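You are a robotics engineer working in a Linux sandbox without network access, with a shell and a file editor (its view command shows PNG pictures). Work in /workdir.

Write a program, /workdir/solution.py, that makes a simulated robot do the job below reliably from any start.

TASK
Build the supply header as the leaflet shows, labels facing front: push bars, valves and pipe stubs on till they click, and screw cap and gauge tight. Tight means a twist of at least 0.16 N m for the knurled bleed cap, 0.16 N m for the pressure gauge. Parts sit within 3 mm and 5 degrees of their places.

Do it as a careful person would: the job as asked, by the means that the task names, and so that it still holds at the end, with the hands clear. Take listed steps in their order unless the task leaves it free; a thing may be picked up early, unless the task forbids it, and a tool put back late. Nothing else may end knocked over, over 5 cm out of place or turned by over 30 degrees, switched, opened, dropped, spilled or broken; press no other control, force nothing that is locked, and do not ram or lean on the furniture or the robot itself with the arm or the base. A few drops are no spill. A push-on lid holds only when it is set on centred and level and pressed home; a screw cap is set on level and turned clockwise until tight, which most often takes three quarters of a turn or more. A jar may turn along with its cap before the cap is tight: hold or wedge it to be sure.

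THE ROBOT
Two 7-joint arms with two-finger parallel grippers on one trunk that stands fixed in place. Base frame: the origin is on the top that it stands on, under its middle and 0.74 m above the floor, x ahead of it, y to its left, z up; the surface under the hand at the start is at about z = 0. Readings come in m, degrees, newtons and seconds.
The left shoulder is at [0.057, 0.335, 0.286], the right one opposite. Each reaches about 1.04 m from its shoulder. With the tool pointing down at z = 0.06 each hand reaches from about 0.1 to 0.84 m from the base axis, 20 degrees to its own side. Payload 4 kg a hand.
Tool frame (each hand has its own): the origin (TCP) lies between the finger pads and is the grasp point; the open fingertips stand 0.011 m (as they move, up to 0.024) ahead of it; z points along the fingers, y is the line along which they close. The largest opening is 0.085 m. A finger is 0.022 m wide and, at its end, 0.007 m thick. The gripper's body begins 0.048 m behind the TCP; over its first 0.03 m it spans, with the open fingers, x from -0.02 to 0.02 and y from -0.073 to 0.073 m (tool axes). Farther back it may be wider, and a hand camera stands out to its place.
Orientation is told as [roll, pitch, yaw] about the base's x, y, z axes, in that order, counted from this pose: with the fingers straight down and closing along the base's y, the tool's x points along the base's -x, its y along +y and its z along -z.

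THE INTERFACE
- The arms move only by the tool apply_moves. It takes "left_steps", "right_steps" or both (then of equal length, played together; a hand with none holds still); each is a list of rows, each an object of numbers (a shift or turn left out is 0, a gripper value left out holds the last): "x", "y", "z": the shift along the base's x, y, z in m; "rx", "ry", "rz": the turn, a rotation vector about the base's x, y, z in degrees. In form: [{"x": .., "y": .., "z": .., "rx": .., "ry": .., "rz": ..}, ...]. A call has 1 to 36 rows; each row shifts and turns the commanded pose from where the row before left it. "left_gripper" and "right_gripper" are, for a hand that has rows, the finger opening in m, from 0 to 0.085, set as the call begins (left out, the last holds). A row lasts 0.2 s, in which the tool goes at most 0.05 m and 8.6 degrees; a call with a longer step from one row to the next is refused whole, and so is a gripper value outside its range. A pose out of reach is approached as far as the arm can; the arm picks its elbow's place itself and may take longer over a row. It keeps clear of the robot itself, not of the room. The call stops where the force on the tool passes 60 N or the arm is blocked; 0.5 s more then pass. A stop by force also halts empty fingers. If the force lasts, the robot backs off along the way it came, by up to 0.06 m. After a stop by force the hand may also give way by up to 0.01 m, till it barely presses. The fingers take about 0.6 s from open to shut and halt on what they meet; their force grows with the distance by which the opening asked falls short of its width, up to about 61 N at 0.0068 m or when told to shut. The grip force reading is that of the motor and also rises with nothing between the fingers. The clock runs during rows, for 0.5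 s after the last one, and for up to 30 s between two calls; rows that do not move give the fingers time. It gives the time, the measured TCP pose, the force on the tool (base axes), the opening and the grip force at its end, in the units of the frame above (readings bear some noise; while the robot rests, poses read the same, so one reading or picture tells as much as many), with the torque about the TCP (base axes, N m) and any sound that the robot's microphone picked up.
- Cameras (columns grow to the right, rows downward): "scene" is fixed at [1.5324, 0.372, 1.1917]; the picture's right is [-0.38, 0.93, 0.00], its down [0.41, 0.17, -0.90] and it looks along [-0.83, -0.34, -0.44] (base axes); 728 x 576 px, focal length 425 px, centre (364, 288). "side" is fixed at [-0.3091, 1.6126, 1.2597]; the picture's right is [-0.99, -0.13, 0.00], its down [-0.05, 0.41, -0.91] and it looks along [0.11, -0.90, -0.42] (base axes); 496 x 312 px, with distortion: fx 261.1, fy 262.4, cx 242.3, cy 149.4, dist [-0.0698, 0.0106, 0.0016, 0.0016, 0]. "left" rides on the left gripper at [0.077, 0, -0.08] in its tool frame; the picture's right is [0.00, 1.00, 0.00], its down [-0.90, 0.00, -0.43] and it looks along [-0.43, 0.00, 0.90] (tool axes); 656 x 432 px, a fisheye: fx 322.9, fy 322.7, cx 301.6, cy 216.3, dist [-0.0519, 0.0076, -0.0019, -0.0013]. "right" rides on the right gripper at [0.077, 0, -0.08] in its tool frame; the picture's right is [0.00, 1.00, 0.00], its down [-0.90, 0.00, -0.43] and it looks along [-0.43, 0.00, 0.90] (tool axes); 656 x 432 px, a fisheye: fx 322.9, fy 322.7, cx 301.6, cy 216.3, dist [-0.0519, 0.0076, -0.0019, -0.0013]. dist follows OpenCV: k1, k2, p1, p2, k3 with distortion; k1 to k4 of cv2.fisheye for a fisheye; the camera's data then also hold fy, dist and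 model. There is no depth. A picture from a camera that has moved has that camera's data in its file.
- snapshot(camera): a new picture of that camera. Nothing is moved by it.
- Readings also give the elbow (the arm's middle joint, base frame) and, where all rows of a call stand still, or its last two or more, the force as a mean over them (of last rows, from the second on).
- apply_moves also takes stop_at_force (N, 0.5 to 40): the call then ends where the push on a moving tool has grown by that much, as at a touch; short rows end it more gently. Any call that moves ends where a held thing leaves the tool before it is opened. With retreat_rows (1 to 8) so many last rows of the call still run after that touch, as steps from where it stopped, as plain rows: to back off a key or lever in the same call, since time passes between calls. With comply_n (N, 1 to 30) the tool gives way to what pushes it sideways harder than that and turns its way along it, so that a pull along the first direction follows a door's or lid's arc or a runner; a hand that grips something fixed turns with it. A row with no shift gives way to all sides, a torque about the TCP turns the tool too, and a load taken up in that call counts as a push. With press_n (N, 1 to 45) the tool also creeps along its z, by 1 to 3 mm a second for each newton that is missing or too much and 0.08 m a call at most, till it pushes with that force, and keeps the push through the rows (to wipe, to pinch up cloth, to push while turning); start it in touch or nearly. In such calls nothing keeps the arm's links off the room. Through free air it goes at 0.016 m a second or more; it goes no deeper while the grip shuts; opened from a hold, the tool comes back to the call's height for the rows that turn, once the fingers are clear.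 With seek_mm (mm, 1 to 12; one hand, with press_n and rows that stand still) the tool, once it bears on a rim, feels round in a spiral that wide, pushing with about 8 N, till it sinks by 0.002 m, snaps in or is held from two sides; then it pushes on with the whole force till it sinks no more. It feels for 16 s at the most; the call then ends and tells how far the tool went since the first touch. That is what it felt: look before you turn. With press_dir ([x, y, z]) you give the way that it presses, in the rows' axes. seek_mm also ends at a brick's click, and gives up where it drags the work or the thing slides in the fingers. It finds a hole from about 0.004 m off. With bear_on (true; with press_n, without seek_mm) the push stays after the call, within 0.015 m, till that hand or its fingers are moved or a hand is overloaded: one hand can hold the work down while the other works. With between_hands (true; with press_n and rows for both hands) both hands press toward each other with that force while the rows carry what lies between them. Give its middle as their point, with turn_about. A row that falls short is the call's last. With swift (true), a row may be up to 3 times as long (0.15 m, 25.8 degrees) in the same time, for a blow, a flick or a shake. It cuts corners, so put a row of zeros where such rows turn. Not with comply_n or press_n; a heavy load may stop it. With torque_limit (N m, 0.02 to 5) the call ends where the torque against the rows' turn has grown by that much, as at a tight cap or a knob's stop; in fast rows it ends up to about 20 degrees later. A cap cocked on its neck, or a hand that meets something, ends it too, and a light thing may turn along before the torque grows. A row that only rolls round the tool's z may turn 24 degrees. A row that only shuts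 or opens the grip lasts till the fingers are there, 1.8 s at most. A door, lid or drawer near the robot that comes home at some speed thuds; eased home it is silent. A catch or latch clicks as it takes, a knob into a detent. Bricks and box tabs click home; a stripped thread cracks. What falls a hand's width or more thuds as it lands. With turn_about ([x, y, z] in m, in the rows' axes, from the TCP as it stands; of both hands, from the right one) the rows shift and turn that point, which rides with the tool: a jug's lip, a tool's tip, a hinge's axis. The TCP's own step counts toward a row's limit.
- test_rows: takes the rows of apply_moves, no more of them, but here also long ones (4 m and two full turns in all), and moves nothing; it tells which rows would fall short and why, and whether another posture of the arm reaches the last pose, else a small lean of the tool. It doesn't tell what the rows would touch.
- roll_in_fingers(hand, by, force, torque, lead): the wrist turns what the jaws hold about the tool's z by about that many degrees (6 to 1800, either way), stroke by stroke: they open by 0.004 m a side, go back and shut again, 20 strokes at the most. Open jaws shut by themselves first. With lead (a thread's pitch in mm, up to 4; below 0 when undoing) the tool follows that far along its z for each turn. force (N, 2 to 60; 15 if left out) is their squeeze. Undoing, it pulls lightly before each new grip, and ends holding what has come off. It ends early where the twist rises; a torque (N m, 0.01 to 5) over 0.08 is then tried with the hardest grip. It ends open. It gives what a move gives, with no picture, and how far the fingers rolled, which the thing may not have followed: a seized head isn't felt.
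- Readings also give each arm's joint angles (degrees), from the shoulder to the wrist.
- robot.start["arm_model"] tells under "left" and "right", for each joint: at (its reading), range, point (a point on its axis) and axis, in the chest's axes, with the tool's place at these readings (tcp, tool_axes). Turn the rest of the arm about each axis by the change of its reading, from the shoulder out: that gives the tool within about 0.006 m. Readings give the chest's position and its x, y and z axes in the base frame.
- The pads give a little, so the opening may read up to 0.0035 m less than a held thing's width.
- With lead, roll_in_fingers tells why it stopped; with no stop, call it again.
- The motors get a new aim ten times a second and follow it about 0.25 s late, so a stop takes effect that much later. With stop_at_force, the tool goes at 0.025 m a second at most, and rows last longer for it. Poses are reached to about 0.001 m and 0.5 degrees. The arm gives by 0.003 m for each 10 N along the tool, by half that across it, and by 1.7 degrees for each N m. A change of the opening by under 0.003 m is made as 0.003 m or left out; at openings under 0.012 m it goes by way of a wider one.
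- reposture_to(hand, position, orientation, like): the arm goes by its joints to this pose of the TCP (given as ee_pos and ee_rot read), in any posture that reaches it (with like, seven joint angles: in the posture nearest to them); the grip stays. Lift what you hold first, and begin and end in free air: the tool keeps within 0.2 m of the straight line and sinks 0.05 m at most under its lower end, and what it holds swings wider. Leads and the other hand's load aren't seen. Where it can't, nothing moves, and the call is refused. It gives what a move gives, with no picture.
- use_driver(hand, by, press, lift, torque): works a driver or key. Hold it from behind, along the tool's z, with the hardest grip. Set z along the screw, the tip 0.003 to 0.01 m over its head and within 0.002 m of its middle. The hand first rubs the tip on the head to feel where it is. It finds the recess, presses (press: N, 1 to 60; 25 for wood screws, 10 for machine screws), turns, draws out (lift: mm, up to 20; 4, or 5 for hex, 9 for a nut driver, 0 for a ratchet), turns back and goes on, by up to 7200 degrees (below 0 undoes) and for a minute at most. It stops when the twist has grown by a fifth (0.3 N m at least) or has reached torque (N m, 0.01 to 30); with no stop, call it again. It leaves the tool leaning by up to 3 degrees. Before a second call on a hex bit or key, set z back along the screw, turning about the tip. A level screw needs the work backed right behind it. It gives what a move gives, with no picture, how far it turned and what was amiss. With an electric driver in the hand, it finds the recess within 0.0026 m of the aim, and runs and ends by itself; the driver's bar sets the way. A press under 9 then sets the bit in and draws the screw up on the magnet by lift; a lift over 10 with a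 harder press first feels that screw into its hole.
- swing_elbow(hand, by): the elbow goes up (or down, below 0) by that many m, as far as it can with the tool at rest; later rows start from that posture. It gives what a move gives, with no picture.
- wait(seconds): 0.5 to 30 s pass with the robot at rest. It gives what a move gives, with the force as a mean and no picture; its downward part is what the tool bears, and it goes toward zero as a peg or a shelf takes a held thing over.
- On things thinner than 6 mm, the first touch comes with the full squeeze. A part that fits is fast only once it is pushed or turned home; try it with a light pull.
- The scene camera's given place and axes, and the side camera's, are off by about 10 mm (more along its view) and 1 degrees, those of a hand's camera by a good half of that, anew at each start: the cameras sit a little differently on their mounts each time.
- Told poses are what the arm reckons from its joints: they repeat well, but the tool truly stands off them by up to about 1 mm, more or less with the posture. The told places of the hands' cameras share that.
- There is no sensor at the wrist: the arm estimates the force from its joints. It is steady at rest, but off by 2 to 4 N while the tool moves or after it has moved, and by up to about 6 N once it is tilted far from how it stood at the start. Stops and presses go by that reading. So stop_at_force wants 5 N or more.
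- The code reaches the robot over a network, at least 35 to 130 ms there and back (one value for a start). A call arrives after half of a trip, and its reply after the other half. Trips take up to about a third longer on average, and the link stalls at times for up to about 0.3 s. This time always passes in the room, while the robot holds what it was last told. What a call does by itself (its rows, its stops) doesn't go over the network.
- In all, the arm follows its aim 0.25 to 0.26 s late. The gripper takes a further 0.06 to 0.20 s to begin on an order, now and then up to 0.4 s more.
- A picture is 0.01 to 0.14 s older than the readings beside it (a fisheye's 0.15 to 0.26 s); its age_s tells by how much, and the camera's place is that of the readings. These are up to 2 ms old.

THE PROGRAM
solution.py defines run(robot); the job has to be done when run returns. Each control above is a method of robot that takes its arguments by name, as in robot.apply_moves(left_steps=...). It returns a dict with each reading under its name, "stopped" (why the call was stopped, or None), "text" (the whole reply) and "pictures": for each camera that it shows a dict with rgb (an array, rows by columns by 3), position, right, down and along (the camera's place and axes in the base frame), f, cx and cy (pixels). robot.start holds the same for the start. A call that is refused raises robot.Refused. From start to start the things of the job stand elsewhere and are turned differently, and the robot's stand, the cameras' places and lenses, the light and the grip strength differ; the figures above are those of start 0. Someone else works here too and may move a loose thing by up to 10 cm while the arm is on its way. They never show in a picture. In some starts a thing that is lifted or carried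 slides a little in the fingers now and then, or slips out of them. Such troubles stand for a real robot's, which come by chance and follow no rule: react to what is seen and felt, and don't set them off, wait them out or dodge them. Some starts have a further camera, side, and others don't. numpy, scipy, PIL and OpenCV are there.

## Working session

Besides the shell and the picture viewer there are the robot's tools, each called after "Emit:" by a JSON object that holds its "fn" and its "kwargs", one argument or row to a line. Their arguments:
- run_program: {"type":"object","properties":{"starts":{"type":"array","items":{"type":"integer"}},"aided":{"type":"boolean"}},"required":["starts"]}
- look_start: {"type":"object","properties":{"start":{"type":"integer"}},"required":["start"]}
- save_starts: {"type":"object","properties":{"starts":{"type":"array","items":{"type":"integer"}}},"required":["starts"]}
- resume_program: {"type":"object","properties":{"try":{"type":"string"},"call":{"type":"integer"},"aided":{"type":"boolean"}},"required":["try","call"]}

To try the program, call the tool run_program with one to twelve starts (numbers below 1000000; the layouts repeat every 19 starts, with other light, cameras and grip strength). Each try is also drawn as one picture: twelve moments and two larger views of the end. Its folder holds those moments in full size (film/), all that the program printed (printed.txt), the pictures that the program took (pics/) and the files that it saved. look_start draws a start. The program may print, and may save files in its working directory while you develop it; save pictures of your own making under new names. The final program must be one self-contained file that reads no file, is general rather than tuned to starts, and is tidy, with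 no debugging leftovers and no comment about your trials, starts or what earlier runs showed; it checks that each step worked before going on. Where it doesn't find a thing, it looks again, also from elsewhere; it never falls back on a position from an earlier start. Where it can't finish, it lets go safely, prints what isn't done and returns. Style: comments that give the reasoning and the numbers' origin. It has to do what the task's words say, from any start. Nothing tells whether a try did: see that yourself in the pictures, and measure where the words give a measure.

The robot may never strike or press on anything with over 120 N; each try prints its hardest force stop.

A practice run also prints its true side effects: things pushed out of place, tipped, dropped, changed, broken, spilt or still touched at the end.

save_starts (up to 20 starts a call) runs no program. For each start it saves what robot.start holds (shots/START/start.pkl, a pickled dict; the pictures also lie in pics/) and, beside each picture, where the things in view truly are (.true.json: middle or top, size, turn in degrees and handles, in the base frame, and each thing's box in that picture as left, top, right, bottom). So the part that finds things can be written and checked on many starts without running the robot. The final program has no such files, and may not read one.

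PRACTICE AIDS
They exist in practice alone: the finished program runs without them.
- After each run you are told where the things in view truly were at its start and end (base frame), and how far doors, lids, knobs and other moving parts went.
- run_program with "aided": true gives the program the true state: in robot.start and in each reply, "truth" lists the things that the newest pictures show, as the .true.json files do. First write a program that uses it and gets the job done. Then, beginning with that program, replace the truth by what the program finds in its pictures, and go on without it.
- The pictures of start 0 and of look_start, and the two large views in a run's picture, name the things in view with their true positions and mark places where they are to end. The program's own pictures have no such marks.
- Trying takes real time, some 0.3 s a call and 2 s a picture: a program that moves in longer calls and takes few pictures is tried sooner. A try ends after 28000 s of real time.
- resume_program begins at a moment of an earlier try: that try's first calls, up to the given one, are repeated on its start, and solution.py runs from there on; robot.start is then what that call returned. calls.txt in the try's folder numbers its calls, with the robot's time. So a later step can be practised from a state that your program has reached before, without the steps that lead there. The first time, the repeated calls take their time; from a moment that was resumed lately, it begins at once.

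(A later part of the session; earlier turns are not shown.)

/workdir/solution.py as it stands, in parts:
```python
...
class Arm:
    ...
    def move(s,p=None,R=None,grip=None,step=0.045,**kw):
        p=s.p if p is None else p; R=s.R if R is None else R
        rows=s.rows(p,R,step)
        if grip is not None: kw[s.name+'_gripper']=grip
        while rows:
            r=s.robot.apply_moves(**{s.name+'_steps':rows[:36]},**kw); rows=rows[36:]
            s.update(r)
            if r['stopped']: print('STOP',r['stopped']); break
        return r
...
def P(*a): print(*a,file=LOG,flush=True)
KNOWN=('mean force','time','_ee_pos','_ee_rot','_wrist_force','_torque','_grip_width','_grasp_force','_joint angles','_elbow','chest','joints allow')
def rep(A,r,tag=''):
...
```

```bash
cd /workdir; d=$(ls -d runs/* | tail -1); echo $d; cut -c1-300 $d/log.txt | sed 's/ T \[[^]]*\] w [0-9.]* [0-9.]*//; s/\[\]//'
```

```text
runs/010_start0
at 332.1 [0.3498, 0.4816, 0.0448] [0.3, -0.2, 12.2] F [-2.1, 0.2, 0.2] 
grip 333.3 [0.3498, 0.482, 0.0449] [-0.1, -0.4, 12.1] F [-1.6, -0.1, 0.6] 
above 339.1 [0.3074, 0.2703, 0.1221] [0.0, -0.3, 0.0] F [-2.5, 1.0, -1.2] 
    red valve [0.303, 0.27, 0.104] -90.0 0
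  step 340.2 [0.3075, 0.2702, 0.12] [0.0, -0.2, 0.0] F [-1.3, 1.4, 0.0] 
  step 341.1 [0.3073, 0.2701, 0.1177] [0.0, -0.2, 0.0] F [-3.5, 0.9, -1.7] 
  step 342.1 [0.3074, 0.27, 0.1161] [-0.1, -0.3, 0.0] F [-1.8, 0.2, 0.5] 
  step 343.1 [0.3073, 0.2705, 0.1139] [0.1, -0.3, 0.0] F [-2.4, 2.3, 0.9] 
  step 344.0 [0.3075, 0.2706, 0.113] [0.0, -0.2, -0.1] F [-2.4, 1.8, 3.5] 
  step 345.0 [0.3074, 0.2707, 0.1124] [0.0, -0.2, -0.1] F [-2.8, 1.9, 7.3] 
  step 345.9 [0.3074, 0.2708, 0.1095] [0.0, -0.2, 0.0] F [-3.3, 1.3, 6.7] 
  step 346.9 [0.3076, 0.2708, 0.108] [0.0, -0.2, 0.0] F [-2.4, 2.0, 5.8] 
  step 347.9 [0.3077, 0.2708, 0.1064] [0.0, -0.2, 0.0] F [-2.2, 3.5, 8.5] 
  step 348.8 [0.3075, 0.2707, 0.1055] [0.0, -0.1, 0.0] F [-4.2, 2.7, 12.4] 
  step 349.8 [0.3076, 0.2707, 0.1052] [-0.1, -0.1, 0.0] F [-4.6, 2.2, 17.0] 
  step 350.7 [0.3076, 0.2706, 0.1046] [-0.1, 0.0, 0.0] F [-5.8, 1.1, 22.1] 
  step 351.7 [0.3077, 0.2707, 0.1041] [-0.2, 0.0, 0.0] F [-6.3, -0.1, 26.7] 
  step 352.7 [0.3076, 0.2706, 0.0999] [-0.1, -0.1, 0.0] F [-6.6, 1.1, 21.6] ['heard: snap']
    red valve [0.303, 0.271, 0.082] -90.0 0
open 354.3 [0.3075, 0.2706, 0.0999] [0.0, -0.2, 0.0] F [-2.3, -0.3, 0.7] 
    red valve [0.303, 0.271, 0.082] -90.0 0
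at 360.6 [0.3572, 0.5503, 0.0451] [0.2, -0.4, 4.6] F [-2.7, 0.1, 1.7] 
grip 362.0 [0.3572, 0.5503, 0.0451] [0.2, -0.4, 4.6] F [-2.6, 0.0, 1.7] 
above 367.1 [0.3085, 0.3289, 0.1221] [0.1, -0.2, 0.1] F [-2.9, -0.1, -1.4] 
    red valve [0.304, 0.329, 0.104] -89.0 0
  step 368.1 [0.3075, 0.3284, 0.1199] [0.1, -0.2, 0.1] F [-1.3, 0.0, -0.6] 
  step 369.1 [0.3081, 0.3284, 0.1177] [0.1, -0.2, 0.1] F [-1.6, 0.2, 0.1] 
  step 370.0 [0.3076, 0.3283, 0.1164] [0.0, -0.1, 0.1] F [-3.9, -0.4, -0.4] 
  step 371.0 [0.3079, 0.3285, 0.1144] [-0.1, 0.0, 0.0] F [-4.0, -1.3, 0.9] 
  step 371.9 [0.3076, 0.3283, 0.1132] [-0.3, 0.0, 0.0] F [-3.5, -4.2, 2.8] 
  step 372.9 [0.3077, 0.3279, 0.1123] [-0.3, 0.0, 0.0] F [-4.4, -2.6, 7.6] 
  step 373.9 [0.3075, 0.3281, 0.1098] [-0.3, 0.0, 0.0] F [-3.7, -3.4, 7.6] 
  step 374.8 [0.3076, 0.328, 0.1084] [-0.3, 0.0, 0.0] F [-2.8, -3.5, 6.8] 
  step 375.8 [0.3074, 0.3282, 0.1064] [-0.4, 0.0, 0.0] F [-5.9, -4.2, 10.5] 
  step 376.8 [0.3074, 0.3282, 0.106] [-0.4, 0.0, 0.0] F [-6.8, -4.3, 15.0] 
  step 377.7 [0.3076, 0.3282, 0.1055] [-0.4, 0.1, 0.0] F [-7.6, -4.9, 20.1] 
  step 378.7 [0.3078, 0.328, 0.105] [-0.5, 0.1, 0.0] F [-7.3, -6.2, 24.5] 
  step 379.6 [0.308, 0.3281, 0.1045] [-0.6, 0.1, 0.0] F [-8.4, -6.2, 28.7] 
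  step 380.6 [0.308, 0.328, 0.1001] [-0.4, -0.2, 0.0] F [-7.5, -6.8, 23.1] ['heard: snap']
    red valve [0.303, 0.328, 0.083] -89.0 1
open 382.4 [0.308, 0.328, 0.1001] [-0.4, -0.2, 0.0] F [-2.8, -2.0, 1.2] 
    red valve [0.303, 0.328, 0.083] -89.0 1
at 390.0 [0.3331, 0.61, 0.0447] [0.1, 0.1, 2.1] F [-1.8, -0.8, 1.2] 
grip 391.4 [0.3331, 0.61, 0.0447] [0.1, 0.1, 2.1] F [-1.8, -0.4, 1.1] 
above 396.1 [0.3072, 0.3889, 0.122] [-0.1, 0.4, -0.1] F [-2.3, -0.2, -0.2] 
    red valve [0.303, 0.389, 0.104] -90.0 0
  step 397.2 [0.3073, 0.3889, 0.1198] [-0.1, 0.4, 0.0] F [-0.8, 1.6, -0.4] 
  step 398.1 [0.3075, 0.3892, 0.1183] [-0.2, 0.3, -0.1] F [-1.5, -3.2, 2.3] 
  step 399.1 [0.3075, 0.3893, 0.1183] [-0.2, 0.3, 0.0] F [-2.9, -2.7, 7.6] 
  step 400.1 [0.3075, 0.3894, 0.1182] [-0.3, 0.3, -0.1] F [-4.3, -2.8, 14.3] 
  step 401.0 [0.3075, 0.3895, 0.1182] [-0.5, 0.3, -0.1] F [-5.5, -3.2, 21.0] 
  step 402.0 [0.3075, 0.3897, 0.1182] [-0.6, 0.3, -0.1] F [-6.5, -3.7, 27.7] 
  step 402.9 [0.3075, 0.3899, 0.1182] [-0.8, 0.2, -0.1] F [-7.5, -4.2, 34.3] 
  step 403.9 [0.3077, 0.3898, 0.1168] [-0.8, 0.2, -0.2] F [-7.9, -3.6, 36.9] 
  step 404.9 [0.3077, 0.3899, 0.1168] [-0.9, 0.1, -0.1] F [-8.1, -3.5, 44.5] 
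    red valve [0.303, 0.39, 0.101] -90.0 1
seek 411.2 [0.3069, 0.383, 0.099] [2.5, -0.3, 1.1] F [-0.6, 0.5, 0.6] ['the left tool went since the first touch: [-0.0007, -0.0069, -0.0178]', 'heard: snap', 'stopped in row 6 (left hand): it sank and bears again, or is held from two sides; the commanded pose is 
    red valve [0.302, 0.384, 0.083] -89.0 2
open 412.4 [0.3069, 0.383, 0.099] [2.5, -0.3, 1.1] F [-3.1, 0.2, 0.1] 
    red valve [0.302, 0.384, 0.083] -89.0 2
at 434.0 [0.1453, 0.1661, 0.0655] [0.2, 20.2, -89.7] F [-0.9, 0.2, -0.7] 
grip 435.4 [0.1452, 0.1661, 0.0654] [0.2, 20.1, -89.7] F [-0.9, 0.1, -0.7] 
above 442.4 [0.3073, 0.3869, 0.1726] [0.3, 20.2, -89.6] F [-1.5, -0.7, -0.8] 
    red pipe stub [0.307, 0.386, 0.148] -53.0 0
  step 443.4 [0.3068, 0.3869, 0.17] [0.3, 20.2, -89.6] F [-1.2, -1.0, -0.4] 
  step 444.5 [0.3069, 0.387, 0.17] [0.3, 20.3, -89.6] F [-0.9, -0.8, 1.3] 
  step 445.5 [0.3071, 0.3873, 0.1698] [0.3, 20.3, -89.6] F [-1.0, -1.5, 3.5] 
  step 446.4 [0.3069, 0.3874, 0.1697] [0.5, 20.5, -89.5] F [-0.6, -1.2, 5.3] 
  step 447.4 [0.3069, 0.3873, 0.1697] [0.5, 20.7, -89.5] F [-0.4, -0.2, 7.3] 
  step 448.3 [0.3076, 0.388, 0.1695] [0.6, 20.8, -89.5] F [-0.8, -0.4, 8.8] 
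  step 449.3 [0.3077, 0.3881, 0.1695] [0.6, 20.8, -89.5] F [-1.4, -1.8, 11.2] 
  step 450.3 [0.3077, 0.3881, 0.1694] [0.6, 20.8, -89.5] F [-1.7, -2.9, 13.4] 
  step 451.2 [0.3077, 0.3881, 0.1694] [0.6, 20.8, -89.5] F [-2.0, -3.8, 15.5] 
  step 452.2 [0.3077, 0.3881, 0.1694] [0.6, 20.8, -89.5] F [-2.2, -4.8, 17.6] 
  step 453.1 [0.3078, 0.3883, 0.1694] [0.6, 20.9, -89.4] F [-2.6, -5.6, 19.7] 
  step 454.1 [0.3079, 0.3887, 0.1694] [0.6, 21.0, -89.4] F [-2.8, -6.2, 21.6] 
  step 455.1 [0.3078, 0.3888, 0.1694] [0.8, 21.2, -89.4] F [-3.0, -6.0, 23.8] 
  step 456.0 [0.308, 0.3889, 0.1694] [0.8, 21.3, -89.4] F [-3.1, -6.4, 25.6] 
  step 457.0 [0.3081, 0.3892, 0.1694] [0.8, 21.4, -89.4] F [-3.2, -6.8, 27.5] 
  step 457.9 [0.3082, 0.3894, 0.1694] [0.8, 21.3, -89.4] F [-3.6, -8.1, 29.8] 
  step 458.9 [0.3083, 0.3895, 0.1694] [0.8, 21.3, -89.4] F [-4.0, -9.2, 31.9] 
  step 459.9 [0.3082, 0.3896, 0.1694] [0.9, 21.5, -89.4] F [-3.6, -9.2, 33.5] 
  step 460.8 [0.3082, 0.3897, 0.1694] [0.9, 21.7, -89.3] F [-3.5, -8.8, 34.6] 
  step 461.8 [0.3084, 0.3902, 0.1693] [1.0, 21.8, -89.3] F [-3.6, -9.0, 36.6] 
  step 463.2 [0.3081, 0.3888, 0.1694] [0.8, 21.4, -89.4] F [-3.0, -2.7, 1.6] ['stops so far: 1', 'stopped in row 2 (right hand): the arm was blocked; the commanded pose is now the measured one']
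  step 464.2 [0.3081, 0.3888, 0.1693] [0.9, 21.5, -89.4] F [-3.3, -3.1, 3.8] ['stops so far: 1']
  step 465.2 [0.3082, 0.3888, 0.1693] [0.9, 21.5, -89.3] F [-3.5, -3.7, 5.7] ['stops so far: 1']
  step 466.1 [0.3084, 0.389, 0.1693] [0.9, 21.6, -89.3] F [-3.8, -4.5, 7.8] ['stops so far: 1']
    red pipe stub [0.309, 0.389, 0.145] -53.0 1
seek 476.5 [0.3035, 0.3857, 0.1497] [3.0, 22.7, -88.7] F [0.0, -0.8, 0.4] ['the right tool went since the first touch: [-0.005, -0.0033, -0.0195]', 'heard: snap', 'stops so far: 1', 'stopped in row 6 (right hand): it sank and bears again, or is held from two sides;
    red pipe stub [0.304, 0.385, 0.125] -53.0 3
open 477.7 [0.3034, 0.3856, 0.1495] [3.0, 22.7, -88.6] F [0.0, -0.5, -1.3] ['stops so far: 1']
    red pipe stub [0.305, 0.385, 0.125] -53.0 2
at 485.8 [0.1761, 0.126, 0.0661] [0.0, 8.1, -90.0] F [-1.4, -0.8, -0.8] ['stops so far: 1']
grip 487.1 [0.1761, 0.126, 0.0661] [0.0, 8.1, -90.0] F [-1.4, -0.8, -0.6] ['stops so far: 1']
above 492.6 [0.3071, 0.3288, 0.1724] [0.0, 8.1, -89.9] F [-1.0, -0.5, -1.1] ['stops so far: 1']
    red pipe stub [0.307, 0.328, 0.147] -53.0 0
  step 493.6 [0.3071, 0.3289, 0.1702] [0.1, 8.1, -89.9] F [-1.4, -0.1, 0.0] ['stops so far: 1']
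  step 494.5 [0.3072, 0.3289, 0.1689] [0.1, 8.1, -89.9] F [-1.0, 0.0, 0.2] ['stops so far: 1']
  step 495.5 [0.3073, 0.329, 0.1666] [0.1, 8.1, -89.9] F [-0.5, -0.6, 0.9] ['stops so far: 1']
  step 496.5 [0.307, 0.3288, 0.1647] [0.1, 8.1, -89.9] F [-0.6, -0.3, 1.5] ['stops so far: 1']
  step 497.4 [0.307, 0.3288, 0.1627] [0.1, 8.1, -89.9] F [-0.7, -0.6, 1.2] ['stops so far: 1']
  step 498.4 [0.3071, 0.3288, 0.1598] [0.0, 8.1, -89.9] F [-1.0, 0.3, 0.3] ['stops so far: 1']
  step 499.4 [0.3072, 0.3289, 0.1588] [0.1, 8.1, -89.9] F [-0.2, 0.6, 0.2] ['stops so far: 1']
  step 500.3 [0.3073, 0.3292, 0.1561] [0.0, 8.1, -89.9] F [-0.4, 0.7, 0.6] ['stops so far: 1']
  step 501.3 [0.3072, 0.3292, 0.1543] [0.1, 8.1, -89.9] F [-0.5, 0.3, 0.3] ['stops so far: 1']
  step 502.2 [0.3071, 0.3291, 0.1527] [0.1, 8.1, -89.9] F [-0.8, 0.1, 0.9] ['stops so far: 1']
  step 503.2 [0.3072, 0.3293, 0.1513] [0.1, 8.1, -89.9] F [-0.8, -0.6, 2.3] ['stops so far: 1']
  step 504.1 [0.3072, 0.3293, 0.1513] [0.1, 8.1, -89.9] F [-1.0, -1.2, 4.1] ['stops so far: 1']
  step 505.1 [0.3072, 0.3293, 0.1512] [0.1, 8.2, -89.9] F [-1.3, -2.2, 6.5] ['stops so far: 1']
  step 506.1 [0.3072, 0.3294, 0.1512] [0.1, 8.2, -89.9] F [-1.7, -3.2, 8.9] ['stops so far: 1']
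  step 507.0 [0.3072, 0.3294, 0.1512] [0.1, 8.2, -89.9] F [-2.0, -3.9, 11.2] ['stops so far: 1']
  step 508.0 [0.3072, 0.3294, 0.1512] [0.1, 8.2, -89.9] F [-2.2, -4.7, 13.6] ['stops so far: 1']
  step 509.0 [0.3072, 0.3295, 0.1511] [0.1, 8.2, -89.9] F [-2.6, -5.6, 16.1] ['stops so far: 1']
  step 509.9 [0.3072, 0.3296, 0.1511] [0.1, 8.2, -89.9] F [-2.9, -6.5, 18.5] ['stops so far: 1']
  step 510.9 [0.3073, 0.3296, 0.151] [0.1, 8.3, -89.9] F [-3.4, -7.7, 21.0] ['stops so far: 1']
  step 511.8 [0.3074, 0.3298, 0.151] [0.1, 8.5, -89.8] F [-3.9, -7.5, 22.8] ['stops so far: 1']
  step 512.8 [0.3076, 0.3305, 0.1511] [0.2, 8.6, -89.8] F [-4.1, -8.1, 24.9] ['stops so far: 1']
  step 513.8 [0.3075, 0.3307, 0.151] [0.3, 8.7, -89.9] F [-3.6, -8.2, 26.9] ['stops so far: 1']
  step 514.7 [0.3075, 0.3308, 0.151] [0.3, 8.9, -89.8] F [-3.8, -7.6, 28.9] ['stops so far: 1']
  step 515.7 [0.3075, 0.3313, 0.1509] [0.3, 8.9, -89.8] F [-4.2, -8.5, 31.0] ['stops so far: 1']
    red pipe stub [0.308, 0.33, 0.126] -53.0 2
seek 532.6 [0.3086, 0.3282, 0.151] [-0.4, 9.1, -90.0] F [-3.5, 3.3, 5.3] ['the right tool went since the first touch: [0.0013, -0.0031, 0.0001]', 'stops so far: 1']
    red pipe stub [0.309, 0.327, 0.126] -51.0 1
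open 534.2 [0.3086, 0.3282, 0.151] [-0.5, 9.2, -90.1] F [-0.7, 0.2, -1.8] ['stops so far: 1']
    red pipe stub [0.309, 0.327, 0.126] -49.0 1
at 540.8 [0.2061, 0.0842, 0.0657] [-0.2, 0.3, -89.7] F [-0.5, -0.6, -1.1] ['stops so far: 1']
grip 542.1 [0.2061, 0.0843, 0.0658] [-0.2, 0.3, -89.7] F [-0.4, -0.5, -0.9] ['stops so far: 1']
above 547.3 [0.3071, 0.2701, 0.1731] [0.1, 0.1, -90.2] F [-2.6, 0.2, -1.6] ['stops so far: 1']
    red pipe stub [0.307, 0.271, 0.148] -54.0 0
  step 548.4 [0.3071, 0.2702, 0.171] [0.1, 0.0, -90.2] F [-1.6, 0.0, -1.0] ['stops so far: 1']
  step 549.3 [0.3072, 0.2703, 0.1685] [0.1, 0.0, -90.2] F [-1.4, -0.8, -0.5] ['stops so far: 1']
  step 550.3 [0.3074, 0.2703, 0.1665] [0.1, 0.1, -90.2] F [-0.4, -1.6, -0.3] ['stops so far: 1']
  step 551.2 [0.3073, 0.2705, 0.165] [0.1, 0.1, -90.2] F [-0.9, -1.6, -0.2] ['stops so far: 1']
  step 552.2 [0.3071, 0.2703, 0.1628] [0.1, 0.1, -90.2] F [-1.0, -1.7, -0.7] ['stops so far: 1']
  step 553.2 [0.3073, 0.2704, 0.1608] [0.1, 0.1, -90.2] F [-1.0, -1.9, -1.4] ['stops so far: 1']
  step 554.1 [0.3073, 0.2705, 0.1588] [0.1, 0.0, -90.2] F [-0.7, -1.4, -0.6] ['stops so far: 1']
  step 555.1 [0.3074, 0.2703, 0.1568] [0.1, 0.0, -90.2] F [-1.2, -0.6, -0.8] ['stops so far: 1']
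  step 556.0 [0.3075, 0.2705, 0.1553] [0.1, 0.1, -90.2] F [-0.9, -0.7, -0.4] ['stops so far: 1']
  step 557.0 [0.3073, 0.2705, 0.1525] [0.1, 0.1, -90.2] F [-2.2, -1.2, 0.2] ['stops so far: 1']
  step 558.0 [0.3073, 0.2706, 0.1513] [0.1, 0.1, -90.2] F [-2.1, -1.7, -0.2] ['stops so far: 1']
  step 558.9 [0.3073, 0.2706, 0.151] [0.1, 0.1, -90.2] F [-2.4, -2.6, 2.7] ['stops so far: 1']
  step 559.9 [0.3073, 0.2707, 0.151] [0.1, 0.1, -90.2] F [-2.9, -3.7, 5.6] ['stops so far: 1']
  step 560.9 [0.3073, 0.2707, 0.1509] [0.1, 0.1, -90.2] F [-3.3, -4.6, 8.2] ['stops so far: 1']
  step 561.8 [0.3073, 0.2707, 0.1509] [0.1, 0.1, -90.2] F [-3.6, -5.5, 10.8] ['stops so far: 1']
  step 562.8 [0.3072, 0.271, 0.1509] [0.3, -0.2, -90.0] F [-3.6, -5.8, 13.5] ['stops so far: 1']
  step 563.8 [0.3072, 0.2711, 0.1509] [0.3, -0.2, -90.1] F [-3.8, -6.7, 15.9] ['stops so far: 1']
  step 564.7 [0.3072, 0.2711, 0.1508] [0.2, -0.1, -90.0] F [-4.3, -6.4, 18.4] ['stops so far: 1']
  step 565.7 [0.3073, 0.2713, 0.1508] [0.3, -0.2, -90.1] F [-4.5, -8.5, 21.2] ['stops so far: 1']
  step 566.7 [0.3073, 0.2713, 0.1507] [0.3, 0.0, -90.0] F [-5.1, -8.4, 23.7] ['stops so far: 1']
  step 567.6 [0.3072, 0.2714, 0.1499] [0.2, 0.0, -90.0] F [-5.6, -9.3, 25.3] ['heard: snap', 'stops so far: 1']
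    red pipe stub [0.307, 0.272, 0.125] -54.0 1
open 569.3 [0.3071, 0.2712, 0.1498] [0.1, 0.1, -90.0] F [-1.2, -1.6, -0.5] ['stops so far: 1']
    red pipe stub [0.307, 0.272, 0.125] -54.0 1
    knurled bleed cap [0.307, 0.217, 0.064] -75.0 0
roll 0.25 587.9 [0.3071, 0.2167, 0.0832] [-0.1, 0.0, -94.0] F [-0.2, -0.1, -1.3] ['stops so far: 1', 'fingers rolled: 2.0', 'strokes: 2', 'stopped: the twist at the wrist rose to the torque asked for']
    knurled bleed cap [0.307, 0.217, 0.064] -78.0 0
roll 0.35 600.5 [0.3071, 0.217, 0.0829] [-0.1, 0.0, -99.4] F [-0.3, 0.5, -0.3] ['stops so far: 1', 'fingers rolled: 1.0', 'strokes: 2', 'stopped: the twist at the wrist rose to the torque asked for']
    knurled bleed cap [0.307, 0.217, 0.064] -79.0 0
roll 0.5 613.7 [0.3072, 0.2176, 0.0829] [-0.1, -0.1, -107.1] F [-0.9, 0.3, 0.0] ['stops so far: 1', 'fingers rolled: 16.0', 'strokes: 2', 'stopped: the twist at the wrist rose to the torque asked for']
    knurled bleed cap [0.307, 0.217, 0.064] -77.0 0
roll 0.7 621.6 [0.3068, 0.2167, 0.0827] [-0.1, 0.1, -129.9] F [-1.4, -2.1, 1.0] ['stops so far: 1', 'fingers rolled: 40.0', 'strokes: 1']
    knurled bleed cap [0.307, 0.217, 0.064] -80.0 0
roll 1 629.9 [0.3066, 0.2165, 0.0833] [0.0, 0.1, -130.0] F [-1.0, -1.9, 0.2] ['stops so far: 1', 'fingers rolled: 40.0', 'strokes: 1']
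    knurled bleed cap [0.307, 0.217, 0.064] -80.0 0
roll 1.4 638.1 [0.3065, 0.2165, 0.0837] [-0.1, -0.1, -129.9] F [0.7, -1.9, -0.7] ['stops so far: 1', 'fingers rolled: 40.0', 'strokes: 1']
    knurled bleed cap [0.307, 0.217, 0.064] -80.0 0
    pressure gauge [0.223, 0.217, 0.073] -9.0 0
roll 0.25 658.4 [0.2226, 0.2167, 0.0965] [0.0, 0.2, -92.3] F [-1.5, -0.4, -0.1] ['stops so far: 1', 'fingers rolled: 2.0', 'strokes: 2', 'stopped: the twist at the wrist rose to the torque asked for']
    pressure gauge [0.223, 0.217, 0.073] -11.0 0
roll 0.35 671.2 [0.2226, 0.217, 0.0967] [0.0, 0.2, -96.2] F [-0.3, -1.3, -0.5] ['stops so far: 1', 'fingers rolled: 1.0', 'strokes: 2', 'stopped: the twist at the wrist rose to the torque asked for']
    pressure gauge [0.223, 0.217, 0.073] -12.0 0
roll 0.5 684.0 [0.2225, 0.2163, 0.0957] [0.1, -0.2, -96.0] F [-0.6, 0.1, -0.7] ['stops so far: 1', 'fingers rolled: 1.0', 'strokes: 2', 'stopped: the twist at the wrist rose to the torque asked for']
    pressure gauge [0.223, 0.217, 0.073] -10.0 0
roll 0.7 697.1 [0.2228, 0.2166, 0.0961] [-0.1, 0.2, -99.7] F [-1.2, -1.1, -1.0] ['stops so far: 1', 'fingers rolled: 1.0', 'strokes: 2', 'stopped: the twist at the wrist rose to the torque asked for']
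    pressure gauge [0.223, 0.217, 0.073] -10.0 0
roll 1 710.8 [0.2227, 0.2166, 0.096] [-0.1, 0.2, -102.7] F [-0.7, -0.8, 0.3] ['stops so far: 1', 'fingers rolled: 7.0', 'strokes: 2', 'stopped: the twist at the wrist rose to the torque asked for']
    pressure gauge [0.223, 0.217, 0.073] -10.0 0
roll 1.4 718.2 [0.2241, 0.2179, 0.0969] [-0.1, 0.0, -129.8] F [-1.3, -1.2, -0.3] ['stops so far: 1', 'fingers rolled: 40.0', 'strokes: 1']
    pressure gauge [0.223, 0.217, 0.073] -13.0 0
```

```bash
cd /workdir
mkdir -p src; cat > src/p1_motion.py <<'E'
import itertools

import cv2
import numpy as np
from scipy import ndimage
from scipy.spatial import ConvexHull
from scipy.spatial.transform import Rotation

MM = 0.001
UP = np.array([0.0, 0.0, 1.0])


class Trouble(Exception):
    """A step went wrong in a way that calls for a new look and another attempt."""


# ----------------------------------------------------------------------------------------------
# Poses (4 x 4 matrices; metres and degrees)
# ----------------------------------------------------------------------------------------------

def shift(*xyz):
    pose = np.eye(4)
    pose[:3, 3] = np.ravel(xyz)
    return pose


def spin(vector):
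    """The turn by a rotation vector in radians."""
    pose = np.eye(4)
    pose[:3, :3] = cv2.Rodrigues(np.asarray(vector, float))[0]
    return pose


def turn(axis, degrees):
    return spin(np.eye(3)["xyz".index(axis)] * np.radians(degrees))


def inverse(pose):
    back = np.eye(4)
    back[:3, :3] = pose[:3, :3].T
    back[:3, 3] = -pose[:3, 3] @ pose[:3, :3]
    return back


def carry(pose, points):
    return points @ pose[:3, :3].T + pose[:3, 3]


def raised(pose, height):
    return shift(0, 0, height) @ pose


def moved_to(pose, position):
    return shift(position - pose[:3, 3]) @ pose


def between(start, end):
    """Shift and rotation vector (radians), in base axes, that lead from one pose to another."""
    rotation = Rotation.from_matrix(end[:3, :3] @ start[:3, :3].T)
    return np.r_[end[:3, 3] - start[:3, 3], rotation.as_rotvec()]


def stepped(pose, step):
    return moved_to(spin(step[3:]) @ pose, pose[:3, 3] + step[:3])


def wrapped(degrees):
    return (degrees + 180) % 360 - 180


def heading(vector):
    return np.degrees(np.arctan2(vector[1], vector[0]))


def angle(a, b):
    return np.degrees(np.arccos(np.clip(a @ b, -1, 1)))


HAND_DOWN = np.diag([-1.0, 1.0, -1.0, 1.0])     # the tool's axes at roll = pitch = yaw = 0


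def tool_pose(position, yaw=0.0, pitch=0.0):
    return shift(position) @ turn("z", yaw) @ turn("y", pitch) @ HAND_DOWN


def yaw_and_lean(tool):
    """Splits a tool's attitude into a yaw and the lean (rotation vector) that comes before it."""
    x, y, z, w = Rotation.from_matrix((tool @ HAND_DOWN)[:3, :3]).as_quat()
    yaw = wrapped(np.degrees(2 * np.arctan2(z, w)))
    return yaw, between(HAND_DOWN, turn("z", -yaw) @ tool)[3:]


# ----------------------------------------------------------------------------------------------
# The arms
# ----------------------------------------------------------------------------------------------

def as_row(step):
    values = np.r_[step[:3], np.degrees(step[3:])]
    return dict(zip(("x", "y", "z", "rx", "ry", "rz"), map(float, values)))


class Arm:
    """One arm: its readings, its kinematics and its moves."""

    def __init__(self, robot, name):
        self.robot, self.name = robot, name
        model = robot.start["arm_model"][name]
        chest = shift(robot.start["chest position"])
        chest[:3, :3] = np.transpose(robot.start["chest axes"])
        self.at = np.radians(model["at"])
        self.low, self.high = np.radians(model["range"]).T
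        self.points = carry(chest, np.array(model["point"]))
        self.axes = np.array(model["axis"]) @ chest[:3, :3].T
        self.axes /= np.linalg.norm(self.axes, axis=1, keepdims=True)
        self.shoulder = self.points[1]
        self.read(robot.start)
        self.home = self.pose
        self.wrist = np.linalg.norm(self.points[5] - self.pose[:3, 3])    # behind the TCP
        self.mount = np.zeros(6)        # how its camera sits off the told place
        self.parked = False

    def read(self, reply):
        self.pose = shift(reply[self.name + "_ee_pos"])
        attitude = Rotation.from_euler("xyz", reply[self.name + "_ee_rot"], degrees=True)
        self.pose[:3, :3] = attitude.as_matrix() @ HAND_DOWN[:3, :3]
        self.joints = np.radians(reply[self.name + "_joint angles"])
        self.opening = reply[self.name + "_grip_width"]
        self.force = np.array(reply.get(self.name + "_mean force", reply[self.name + "_wrist_force"]))
        return reply

    # ---- kinematics

    def chain(self, joints):
        """Tool pose, Jacobian and joint points at these joint angles."""
        link, points, axes = np.eye(4), np.zeros((7, 3)), np.zeros((7, 3))
        for i, change in enumerate(joints - self.at):
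            points[i], axes[i] = carry(link, self.points[i]), link[:3, :3] @ self.axes[i]
            step = spin(self.axes[i] * change)
            step[:3, 3] = self.points[i] - step[:3, :3] @ self.points[i]
            link = link @ step
        tool = link @ self.home
        return tool, np.c_[np.cross(axes, tool[:3, 3] - points), axes].T, points

    def solve(self, goal, joints, margin=0.0):
        """The joint angles for a pose by the least joint motion, as the robot's rows go; or None."""
        low, high = self.low + margin, self.high - margin
        joints = np.clip(joints, low, high)
        for _ in range(40):
            tool, jacobian, _ = self.chain(joints)
            error = between(tool, goal)
            if np.abs(error).max() < 5e-4:
                return joints
            free = np.ones(7, bool)
            for _ in range(3):
                active = jacobian * free
                step = active.T @ np.linalg.solve(active @ active.T + 1e-4 * np.eye(6), error)
                stuck = ((joints <= low) & (step < 0)) | ((joints >= high) & (step > 0))
                if not stuck.any():
                    break
                free &= ~stuck
            joints = np.clip(joints + step * min(1, 0.3 / np.abs(step).max()), low, high)
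        return None

    def follow(self, poses, joints):
        """The posture in which a run through these poses ends, and its lowest elbow; or None."""
        elbow = np.inf
        for pose in poses:
            joints = self.solve(pose, joints)
            if joints is None:
                return None
            elbow = min(elbow, self.chain(joints)[2][3, 2])
        return joints, elbow

    def stretch(self, tool):
        """Distance from shoulder to wrist, which the elbow's range confines."""
        return np.linalg.norm(tool[:3, 3] - self.wrist * tool[:3, 2] - self.shoulder)

    def reaches(self, tool):
        # The elbow's ends (145 and 2 degrees) give 0.243 and 0.735 m; the rest is a reserve for
        # corrections and for the lead of the command while pressing.
        return 0.262 < self.stretch(tool) < 0.715

    def azimuth(self, position):
        return heading(position - self.shoulder)

    def postures(self, poses):
        """Postures at the first pose from which all the others follow, high elbow first."""
        found = []
        wrist = poses[0][:3, 3] - self.wrist * poses[0][:3, 2]
        for swivel, roll in itertools.product((0, -50, 50), (-120, 0, 120)):
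            first = np.sign(self.axes[0, 2]) * self.azimuth(wrist) + swivel
            seed = np.radians([first, 25, swivel, 95, 0, 60, roll])
            joints = self.solve(poses[0], seed, margin=np.radians(3))
            end = None if joints is None else self.follow(poses, joints)
            if end is not None:
                room = min(np.min(np.minimum(q - self.low, self.high - q)[[0, 2, 4, 5, 6]])
                           for q in (joints, end[0]))
                found.append((end[1] + 0.2 * min(room, 0.6), joints))
        return [joints for _, joints in sorted(found, key=lambda entry: -entry[0])]

    # ---- moves

    def rows(self, rows, grip=None, **options):
        if grip is not None:
            options[self.name + "_gripper"] = float(np.clip(grip, 0, 0.085))
        self.parked = False
        return self.read(self.robot.apply_moves(**{self.name + "_steps": rows}, **options))

    def rows_through(self, poses, stride):
        """Rows from the measured pose on; a row may be 0.05 m and 8.6 degrees long."""
        rows = []
        for start, end in zip([self.pose] + poses, poses):
            step = between(start, end)
            count = max(np.linalg.norm(step[:3]) / stride, np.degrees(np.linalg.norm(step[3:])) / 8.4)
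            count = max(1, int(np.ceil(count)))
            rows += [as_row(step / count)] * count
        return rows

    def move(self, poses, stride=0.045, grip=None, **options):
        """Goes through the poses in straight lines; anything that ends the move early is trouble."""
        rows = self.rows_through(list(poses), stride)
        for first in range(0, len(rows), 36):
            reply = self.rows(rows[first:first + 36], grip, **options)
            if reply["stopped"] or "out of reach" in reply["text"]:
                raise Trouble(f"{self.name} arm: {reply['stopped'] or 'a pose was out of reach'}")

    def settle(self, goal, within=0.5 * MM):
        """A move ends up to 1 mm and 0.5 degrees off, so the rest is asked for again."""
        for _ in range(3):
            error = between(self.pose, goal)
            if np.linalg.norm(error[:3]) < within and np.linalg.norm(error[3:]) < np.radians(0.4):
                break
            self.move([goal], stride=0.01)

    def grip(self, opening):
        """A single row that stands still lasts till the fingers are there."""
        return self.rows([{}], grip=opening)

    def can(self, poses):
        """Asks the robot itself, which also knows where the arm would meet its own body."""
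        poses = poses[::-1][::len(poses) // 36 + 1][::-1]
        rows = [as_row(between(a, b)) for a, b in zip([self.pose] + poses, poses)]
        try:
            return "fall short" not in self.robot.test_rows(**{self.name + "_steps": rows})["text"]
        except self.robot.Refused:
            return False

    def arc(self, start, end, long_way):
        """Poses that swing round the arm's own foot instead of cutting across it."""
        (yaw0, lean0), (yaw1, lean1) = yaw_and_lean(start), yaw_and_lean(end)
        yaw = wrapped(yaw1 - yaw0)
        yaw -= 360 * np.sign(yaw) * long_way
        polar0, polar1 = ([np.linalg.norm((p[:3, 3] - self.shoulder)[:2]), self.azimuth(p[:3, 3]), p[2, 3]]
                          for p in (start, end))
        change = np.subtract(polar1, polar0)
        length = np.linalg.norm([change[0], np.radians(change[1]) * max(polar0[0], polar1[0]), change[2]])
        turned = abs(yaw) + np.degrees(np.linalg.norm(lean1 - lean0))
        poses = []
        for part in np.linspace(0, 1, int(max(length / 0.085, turned / 16)) + 2)[1:]:
            radius, azimuth, z = polar0 + part * change
            position = self.shoulder * [1, 1, 0] + carry(turn("z", azimuth), np.array([radius, 0, z]))
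            poses.append(shift(position) @ turn("z", yaw0 + part * yaw)
                         @ spin(lean0 + part * (lean1 - lean0)) @ HAND_DOWN)
        return poses

    def aloft(self, tool, height):
        """The pose above this one at that height at least, drawn in where that is too far."""
        high = raised(tool, max(0, height - tool[2, 3]))
        inward = (self.shoulder - high[:3, 3]) * [1, 1, 0]
        while self.stretch(high) > 0.725:
            high = shift(0.01 * inward) @ high
        return high

    def travel(self, goal, height, then=(), grip=None):
        """Up to a safe height, across and down to the goal, in a posture that suits what follows."""
        start, over = self.aloft(self.pose, height), self.aloft(goal, height)
        ways = []
        for long_way in (False, True):
            path = [start] + self.arc(start, over, long_way) + [goal]
            end = self.follow(path + list(then), self.joints)
            # An elbow that sinks shows that the wrist is being wound against its end.
            if end is not None and end[1] > 0.42:
                ways.append((0.1 * long_way - end[1], path))
        for _, path in sorted(ways, key=lambda way: way[0]):
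            if self.can(path + list(then)):
                return self.move(path, grip=grip)
        # A change of posture may sink by 0.05 m and swing wide, so it is made well above everything.
        self.move([self.aloft(self.pose, height + 0.1)], grip=grip)
        over = self.aloft(goal, height + 0.1)
        attitude = Rotation.from_matrix((over @ HAND_DOWN)[:3, :3]).as_euler("xyz", degrees=True)
        for joints in self.postures([over, goal] + list(then))[:3]:
            try:
                self.read(self.robot.reposture_to(hand=self.name, position=over[:3, 3].tolist(),
                                                  orientation=attitude.tolist(),
                                                  like=np.degrees(joints).tolist()))
            except self.robot.Refused:
                continue
            if self.can([goal] + list(then)):
                return self.move([goal])
        raise Trouble(f"{self.name} arm: no way to {goal[:3, 3].round(3)}")

    def park(self):
        """Stretched out to its own side, so that even its upper arm leans away from the work."""
        if not self.parked:
            azimuth = 80 * np.sign(self.shoulder[1]) if self.name == "left" else -25
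            reach = 0.58 if self.name == "left" else 0.36
            spot = self.shoulder * [1, 1, 0] + carry(turn("z", azimuth), np.array([reach, 0, 0.4]))
            self.travel(tool_pose(spot, azimuth - 120), 0.3)
            self.parked = True

E
cat > dev/common.py <<'E'
import pickle, time
LOG=open('log.txt','w')
def P(*a): print(*a,file=LOG,flush=True)
E
cat > dev/m_survey.py <<'E'
def run(robot):
    t0=time.time()
    L,R=Arm(robot,'left'),Arm(robot,'right')
    T={t['name']:t for t in robot.start['truth']}
    yc=(T['hot header bar']['centre'][1]+T['cold header bar']['centre'][1])/2
    log=[]
    for A,B,side in((R,L,-1),(L,R,1)):
        B.park()
        for (x,dy,z,dyaw,pitch) in [(.27,.25,.32,-60,15),(.27,0,.31,-60,0),(.30,.0,.30,-180,20),(.33,.25,.32,-180,10),(.25,.22,.32,-300,10),(.27,0,.22,-300,15)]:
            cam=np.array([x,yc+side*dy,z]); yaw=A.azimuth(cam)+dyaw
            for k in range(12):
                t=tool_pose(cam,yaw,pitch)@shift(-.077,0,.08)
                if A.reaches(t) and np.hypot(*(t[:2,3]-A.shoulder[:2]))>.2 and np.hypot(*(cam[:2]-A.shoulder[:2]))>.2: break
                d=(cam-A.shoulder)*[1,1,0]; cam=cam+d/np.linalg.norm(d)*(.02 if A.stretch(t)<.5 else -.02)
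            try:
                q0=A.joints; A.travel(t,.2)
            except Trouble as e: P(e); continue
            r=A.read(robot.wait(seconds=.5)); s=robot.snapshot(camera=A.name)
            P(A.name,k,r['time'],np.degrees(A.joints).round(),r[A.name+'_elbow'])
            log.append(dict(hand=A.name,pic=s['pictures'][A.name],pose=A.pose,opening=A.opening,truth=s['truth']))
    pickle.dump(dict(views=log,start=robot.start),open('log.pkl','wb'))
    P('real',time.time()-t0)
E
cat src/p1_motion.py dev/common.py dev/m_survey.py > solution.py
```

```text
(no output)
```

Emit:
{"fn": "run_program", "kwargs": {
  "starts": [101,102,103,104],
  "aided": true
}}

```text
start 101: the program ran to its end; ended at 72 s after 52 calls; force stops 0; side effects: none; picture: runs/011_start101/film.png
truly, at the start (base frame, m): hot header bar middle [0.416, 0.269, 0.013], turned -76.0 degrees; cold header bar middle [0.449, -0.065, 0.025], turned -91.0 degrees; knurled bleed cap middle [0.26, -0.1, 0.009], turned -116.0 degrees; pressure gauge middle [0.245, -0.194, 0.018], turned -118.0 degrees; red valve middle [0.316, 0.308, 0.027], turned -90.0 degrees; red valve middle [0.321, 0.352, 0.027], turned -92.0 degrees; red valve middle [0.285, 0.413, 0.027], turned -101.0 degrees; red pipe stub middle [0.165, -0.095, 0.041], turned -109.0 degrees; red pipe stub middle [0.148, -0.143, 0.041], turned -109.0 degrees; red pipe stub middle [0.132, -0.19, 0.041], turned -109.0 degrees; blue valve middle [0.213, 0.299, 0.027], turned -98.0 degrees; blue valve middle [0.177, 0.382, 0.027], turned -89.0 degrees; blue valve middle [0.231, 0.415, 0.027], turned -90.0 degrees; blue pipe stub middle [0.118, -0.079, 0.041], turned -109.0 degrees; blue pipe stub middle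 [0.101, -0.126, 0.041], turned -109.0 degrees; blue pipe stub middle [0.085, -0.173, 0.041], turned -109.0 degrees
truly, at the end (base frame, m): hot header bar middle [0.416, 0.269, 0.013], turned -76.0 degrees; cold header bar middle [0.449, -0.065, 0.025], turned -91.0 degrees; knurled bleed cap middle [0.26, -0.1, 0.009], turned -116.0 degrees; pressure gauge middle [0.245, -0.194, 0.018], turned -118.0 degrees; red valve middle [0.316, 0.308, 0.027], turned -90.0 degrees; red valve middle [0.321, 0.352, 0.027], turned -92.0 degrees; red valve middle [0.285, 0.413, 0.027], turned -101.0 degrees; red pipe stub middle [0.165, -0.095, 0.041], turned -109.0 degrees; red pipe stub middle [0.148, -0.143, 0.041], turned -109.0 degrees; red pipe stub middle [0.132, -0.19, 0.041], turned -109.0 degrees; blue valve middle [0.213, 0.299, 0.027], turned -98.0 degrees; blue valve middle [0.177, 0.382, 0.027], turned -89.0 degrees; blue valve middle [0.231, 0.415, 0.027], turned -90.0 degrees; blue pipe stub middle [0.118, -0.079, 0.041], turned -109.0 degrees; blue pipe stub middle [0.101, -0.126, 0.041], turned -109.0 degrees; blue pipe stub middle [0.085, -0.173, 0.041], turned -109.0 degrees

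start 102: the program ran to its end; ended at 65 s after 52 calls; force stops 0; side effects: none; picture: runs/011_start102/film.png
truly, at the start (base frame, m): hot header bar middle [0.408, 0.437, 0.025], turned -84.0 degrees; cold header bar middle [0.44, 0.134, 0.025], turned -101.0 degrees; knurled bleed cap middle [0.302, 0.123, 0.009], turned -90.0 degrees; pressure gauge middle [0.352, 0.016, 0.018], turned 130.0 degrees; red valve middle [0.325, 0.501, 0.027], turned -103.0 degrees; red valve middle [0.304, 0.554, 0.027], turned -96.0 degrees; red valve middle [0.39, 0.589, 0.027], turned -95.0 degrees; red pipe stub middle [0.243, 0.102, 0.041], turned -89.0 degrees; red pipe stub middle [0.244, 0.052, 0.041], turned -89.0 degrees; red pipe stub middle [0.245, 0.002, 0.041], turned -89.0 degrees; blue valve middle [0.127, 0.467, 0.012], turned 19.0 degrees; blue valve middle [0.244, 0.534, 0.027], turned -98.0 degrees; blue valve middle [0.13, 0.589, 0.012], turned -168.0 degrees; blue pipe stub middle [0.193, 0.101, 0.041], turned -89.0 degrees; blue pipe stub middle [0.194, 0.051, 0.041], turned -89.0 degrees; blue pipe stub middle [0.195, 0.001, 0.041], turned -89.0 degrees
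truly, at the end (base frame, m): hot header bar middle [0.408, 0.437, 0.025], turned -84.0 degrees; cold header bar middle [0.44, 0.134, 0.025], turned -101.0 degrees; knurled bleed cap middle [0.302, 0.123, 0.009], turned -90.0 degrees; pressure gauge middle [0.352, 0.016, 0.018], turned 130.0 degrees; red valve middle [0.325, 0.501, 0.027], turned -103.0 degrees; red valve middle [0.304, 0.554, 0.027], turned -96.0 degrees; red valve middle [0.39, 0.589, 0.027], turned -95.0 degrees; red pipe stub middle [0.243, 0.102, 0.041], turned -89.0 degrees; red pipe stub middle [0.244, 0.052, 0.041], turned -89.0 degrees; red pipe stub middle [0.245, 0.002, 0.041], turned -89.0 degrees; blue valve middle [0.127, 0.467, 0.012], turned 19.0 degrees; blue valve middle [0.244, 0.534, 0.027], turned -98.0 degrees; blue valve middle [0.13, 0.589, 0.012], turned -168.0 degrees; blue pipe stub middle [0.193, 0.101, 0.041], turned -89.0 degrees; blue pipe stub middle [0.194, 0.051, 0.041], turned -89.0 degrees; blue pipe stub middle [0.195, 0.001, 0.041], turned -89.0 degrees

start 103: the program ran to its end; ended at 69 s after 52 calls; force stops 0; side effects: none; picture: runs/011_start103/film.png
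truly, at the start (base frame, m): hot header bar middle [0.435, 0.235, 0.025], turned -79.0 degrees; cold header bar middle [0.444, -0.048, 0.025], turned -85.0 degrees; knurled bleed cap middle [0.371, -0.146, 0.009], turned -88.0 degrees; pressure gauge middle [0.295, -0.226, 0.018], turned -61.0 degrees; red valve middle [0.316, 0.308, 0.027], turned -99.0 degrees; red valve middle [0.335, 0.36, 0.027], turned -97.0 degrees; red valve middle [0.359, 0.423, 0.012], turned -71.0 degrees; red pipe stub middle [0.163, -0.108, 0.041], turned -89.0 degrees; red pipe stub middle [0.164, -0.158, 0.041], turned -89.0 degrees; red pipe stub middle [0.165, -0.208, 0.041], turned -89.0 degrees; blue valve middle [0.13, 0.261, 0.027], turned -87.0 degrees; blue valve middle [0.246, 0.354, 0.027], turned -105.0 degrees; blue valve middle [0.249, 0.408, 0.027], turned -92.0 degrees; blue pipe stub middle [0.113, -0.108, 0.041], turned -89.0 degrees; blue pipe stub middle [0.114, -0.158, 0.041], turned -89.0 degrees; blue pipe stub middle [0.115, -0.208, 0.041], turned -89.0 degrees
truly, at the end (base frame, m): hot header bar middle [0.435, 0.235, 0.025], turned -79.0 degrees; cold header bar middle [0.444, -0.048, 0.025], turned -85.0 degrees; knurled bleed cap middle [0.371, -0.146, 0.009], turned -88.0 degrees; pressure gauge middle [0.295, -0.226, 0.018], turned -61.0 degrees; red valve middle [0.316, 0.308, 0.027], turned -99.0 degrees; red valve middle [0.335, 0.36, 0.027], turned -97.0 degrees; red valve middle [0.359, 0.423, 0.012], turned -71.0 degrees; red pipe stub middle [0.163, -0.108, 0.041], turned -89.0 degrees; red pipe stub middle [0.164, -0.158, 0.041], turned -89.0 degrees; red pipe stub middle [0.165, -0.208, 0.041], turned -89.0 degrees; blue valve middle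 [0.13, 0.261, 0.027], turned -87.0 degrees; blue valve middle [0.246, 0.354, 0.027], turned -105.0 degrees; blue valve middle [0.249, 0.408, 0.027], turned -92.0 degrees; blue pipe stub middle [0.113, -0.108, 0.041], turned -89.0 degrees; blue pipe stub middle [0.114, -0.158, 0.041], turned -89.0 degrees; blue pipe stub middle [0.115, -0.208, 0.041], turned -89.0 degrees

start 104: the program ran to its end; ended at 63 s after 52 calls; force stops 0; side effects: none; picture: runs/011_start104/film.png
truly, at the start (base frame, m): hot header bar middle [0.404, 0.52, 0.025], turned -66.0 degrees; cold header bar middle [0.417, 0.2, 0.025], turned -90.0 degrees; knurled bleed cap middle [0.338, 0.198, 0.009], turned -102.0 degrees; pressure gauge middle [0.361, 0.103, 0.018], turned -89.0 degrees; red valve middle [0.301, 0.584, 0.027], turned -96.0 degrees; red valve middle [0.393, 0.665, 0.027], turned -88.0 degrees; red valve middle [0.297, 0.702, 0.027], turned -69.0 degrees; red pipe stub middle [0.253, 0.186, 0.041], turned -94.0 degrees; red pipe stub middle [0.25, 0.136, 0.041], turned -94.0 degrees; red pipe stub middle [0.246, 0.086, 0.041], turned -94.0 degrees; blue valve middle [0.128, 0.502, 0.012], turned 32.0 degrees; blue valve middle [0.19, 0.63, 0.027], turned -88.0 degrees; blue valve middle [0.116, 0.627, 0.027], turned -123.0 degrees; blue pipe stub middle [0.203, 0.19, 0.041], turned -94.0 degrees; blue pipe stub middle [0.2, 0.14, 0.041], turned -94.0 degrees; blue pipe stub middle [0.196, 0.09, 0.041], turned -94.0 degrees
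truly, at the end (base frame, m): hot header bar middle [0.404, 0.52, 0.025], turned -66.0 degrees; cold header bar middle [0.417, 0.2, 0.025], turned -90.0 degrees; knurled bleed cap middle [0.338, 0.198, 0.009], turned -102.0 degrees; pressure gauge middle [0.361, 0.103, 0.018], turned -89.0 degrees; red valve middle [0.301, 0.584, 0.027], turned -96.0 degrees; red valve middle [0.393, 0.665, 0.027], turned -88.0 degrees; red valve middle [0.297, 0.702, 0.027], turned -69.0 degrees; red pipe stub middle [0.253, 0.186, 0.041], turned -94.0 degrees; red pipe stub middle [0.25, 0.136, 0.041], turned -94.0 degrees; red pipe stub middle [0.246, 0.086, 0.041], turned -94.0 degrees; blue valve middle [0.128, 0.502, 0.012], turned 32.0 degrees; blue valve middle [0.19, 0.63, 0.027], turned -88.0 degrees; blue valve middle [0.116, 0.627, 0.027], turned -123.0 degrees; blue pipe stub middle [0.203, 0.19, 0.041], turned -94.0 degrees; blue pipe stub middle [0.2, 0.14, 0.041], turned -94.0 degrees; blue pipe stub middle [0.196, 0.09, 0.041], turned -94.0 degrees
```

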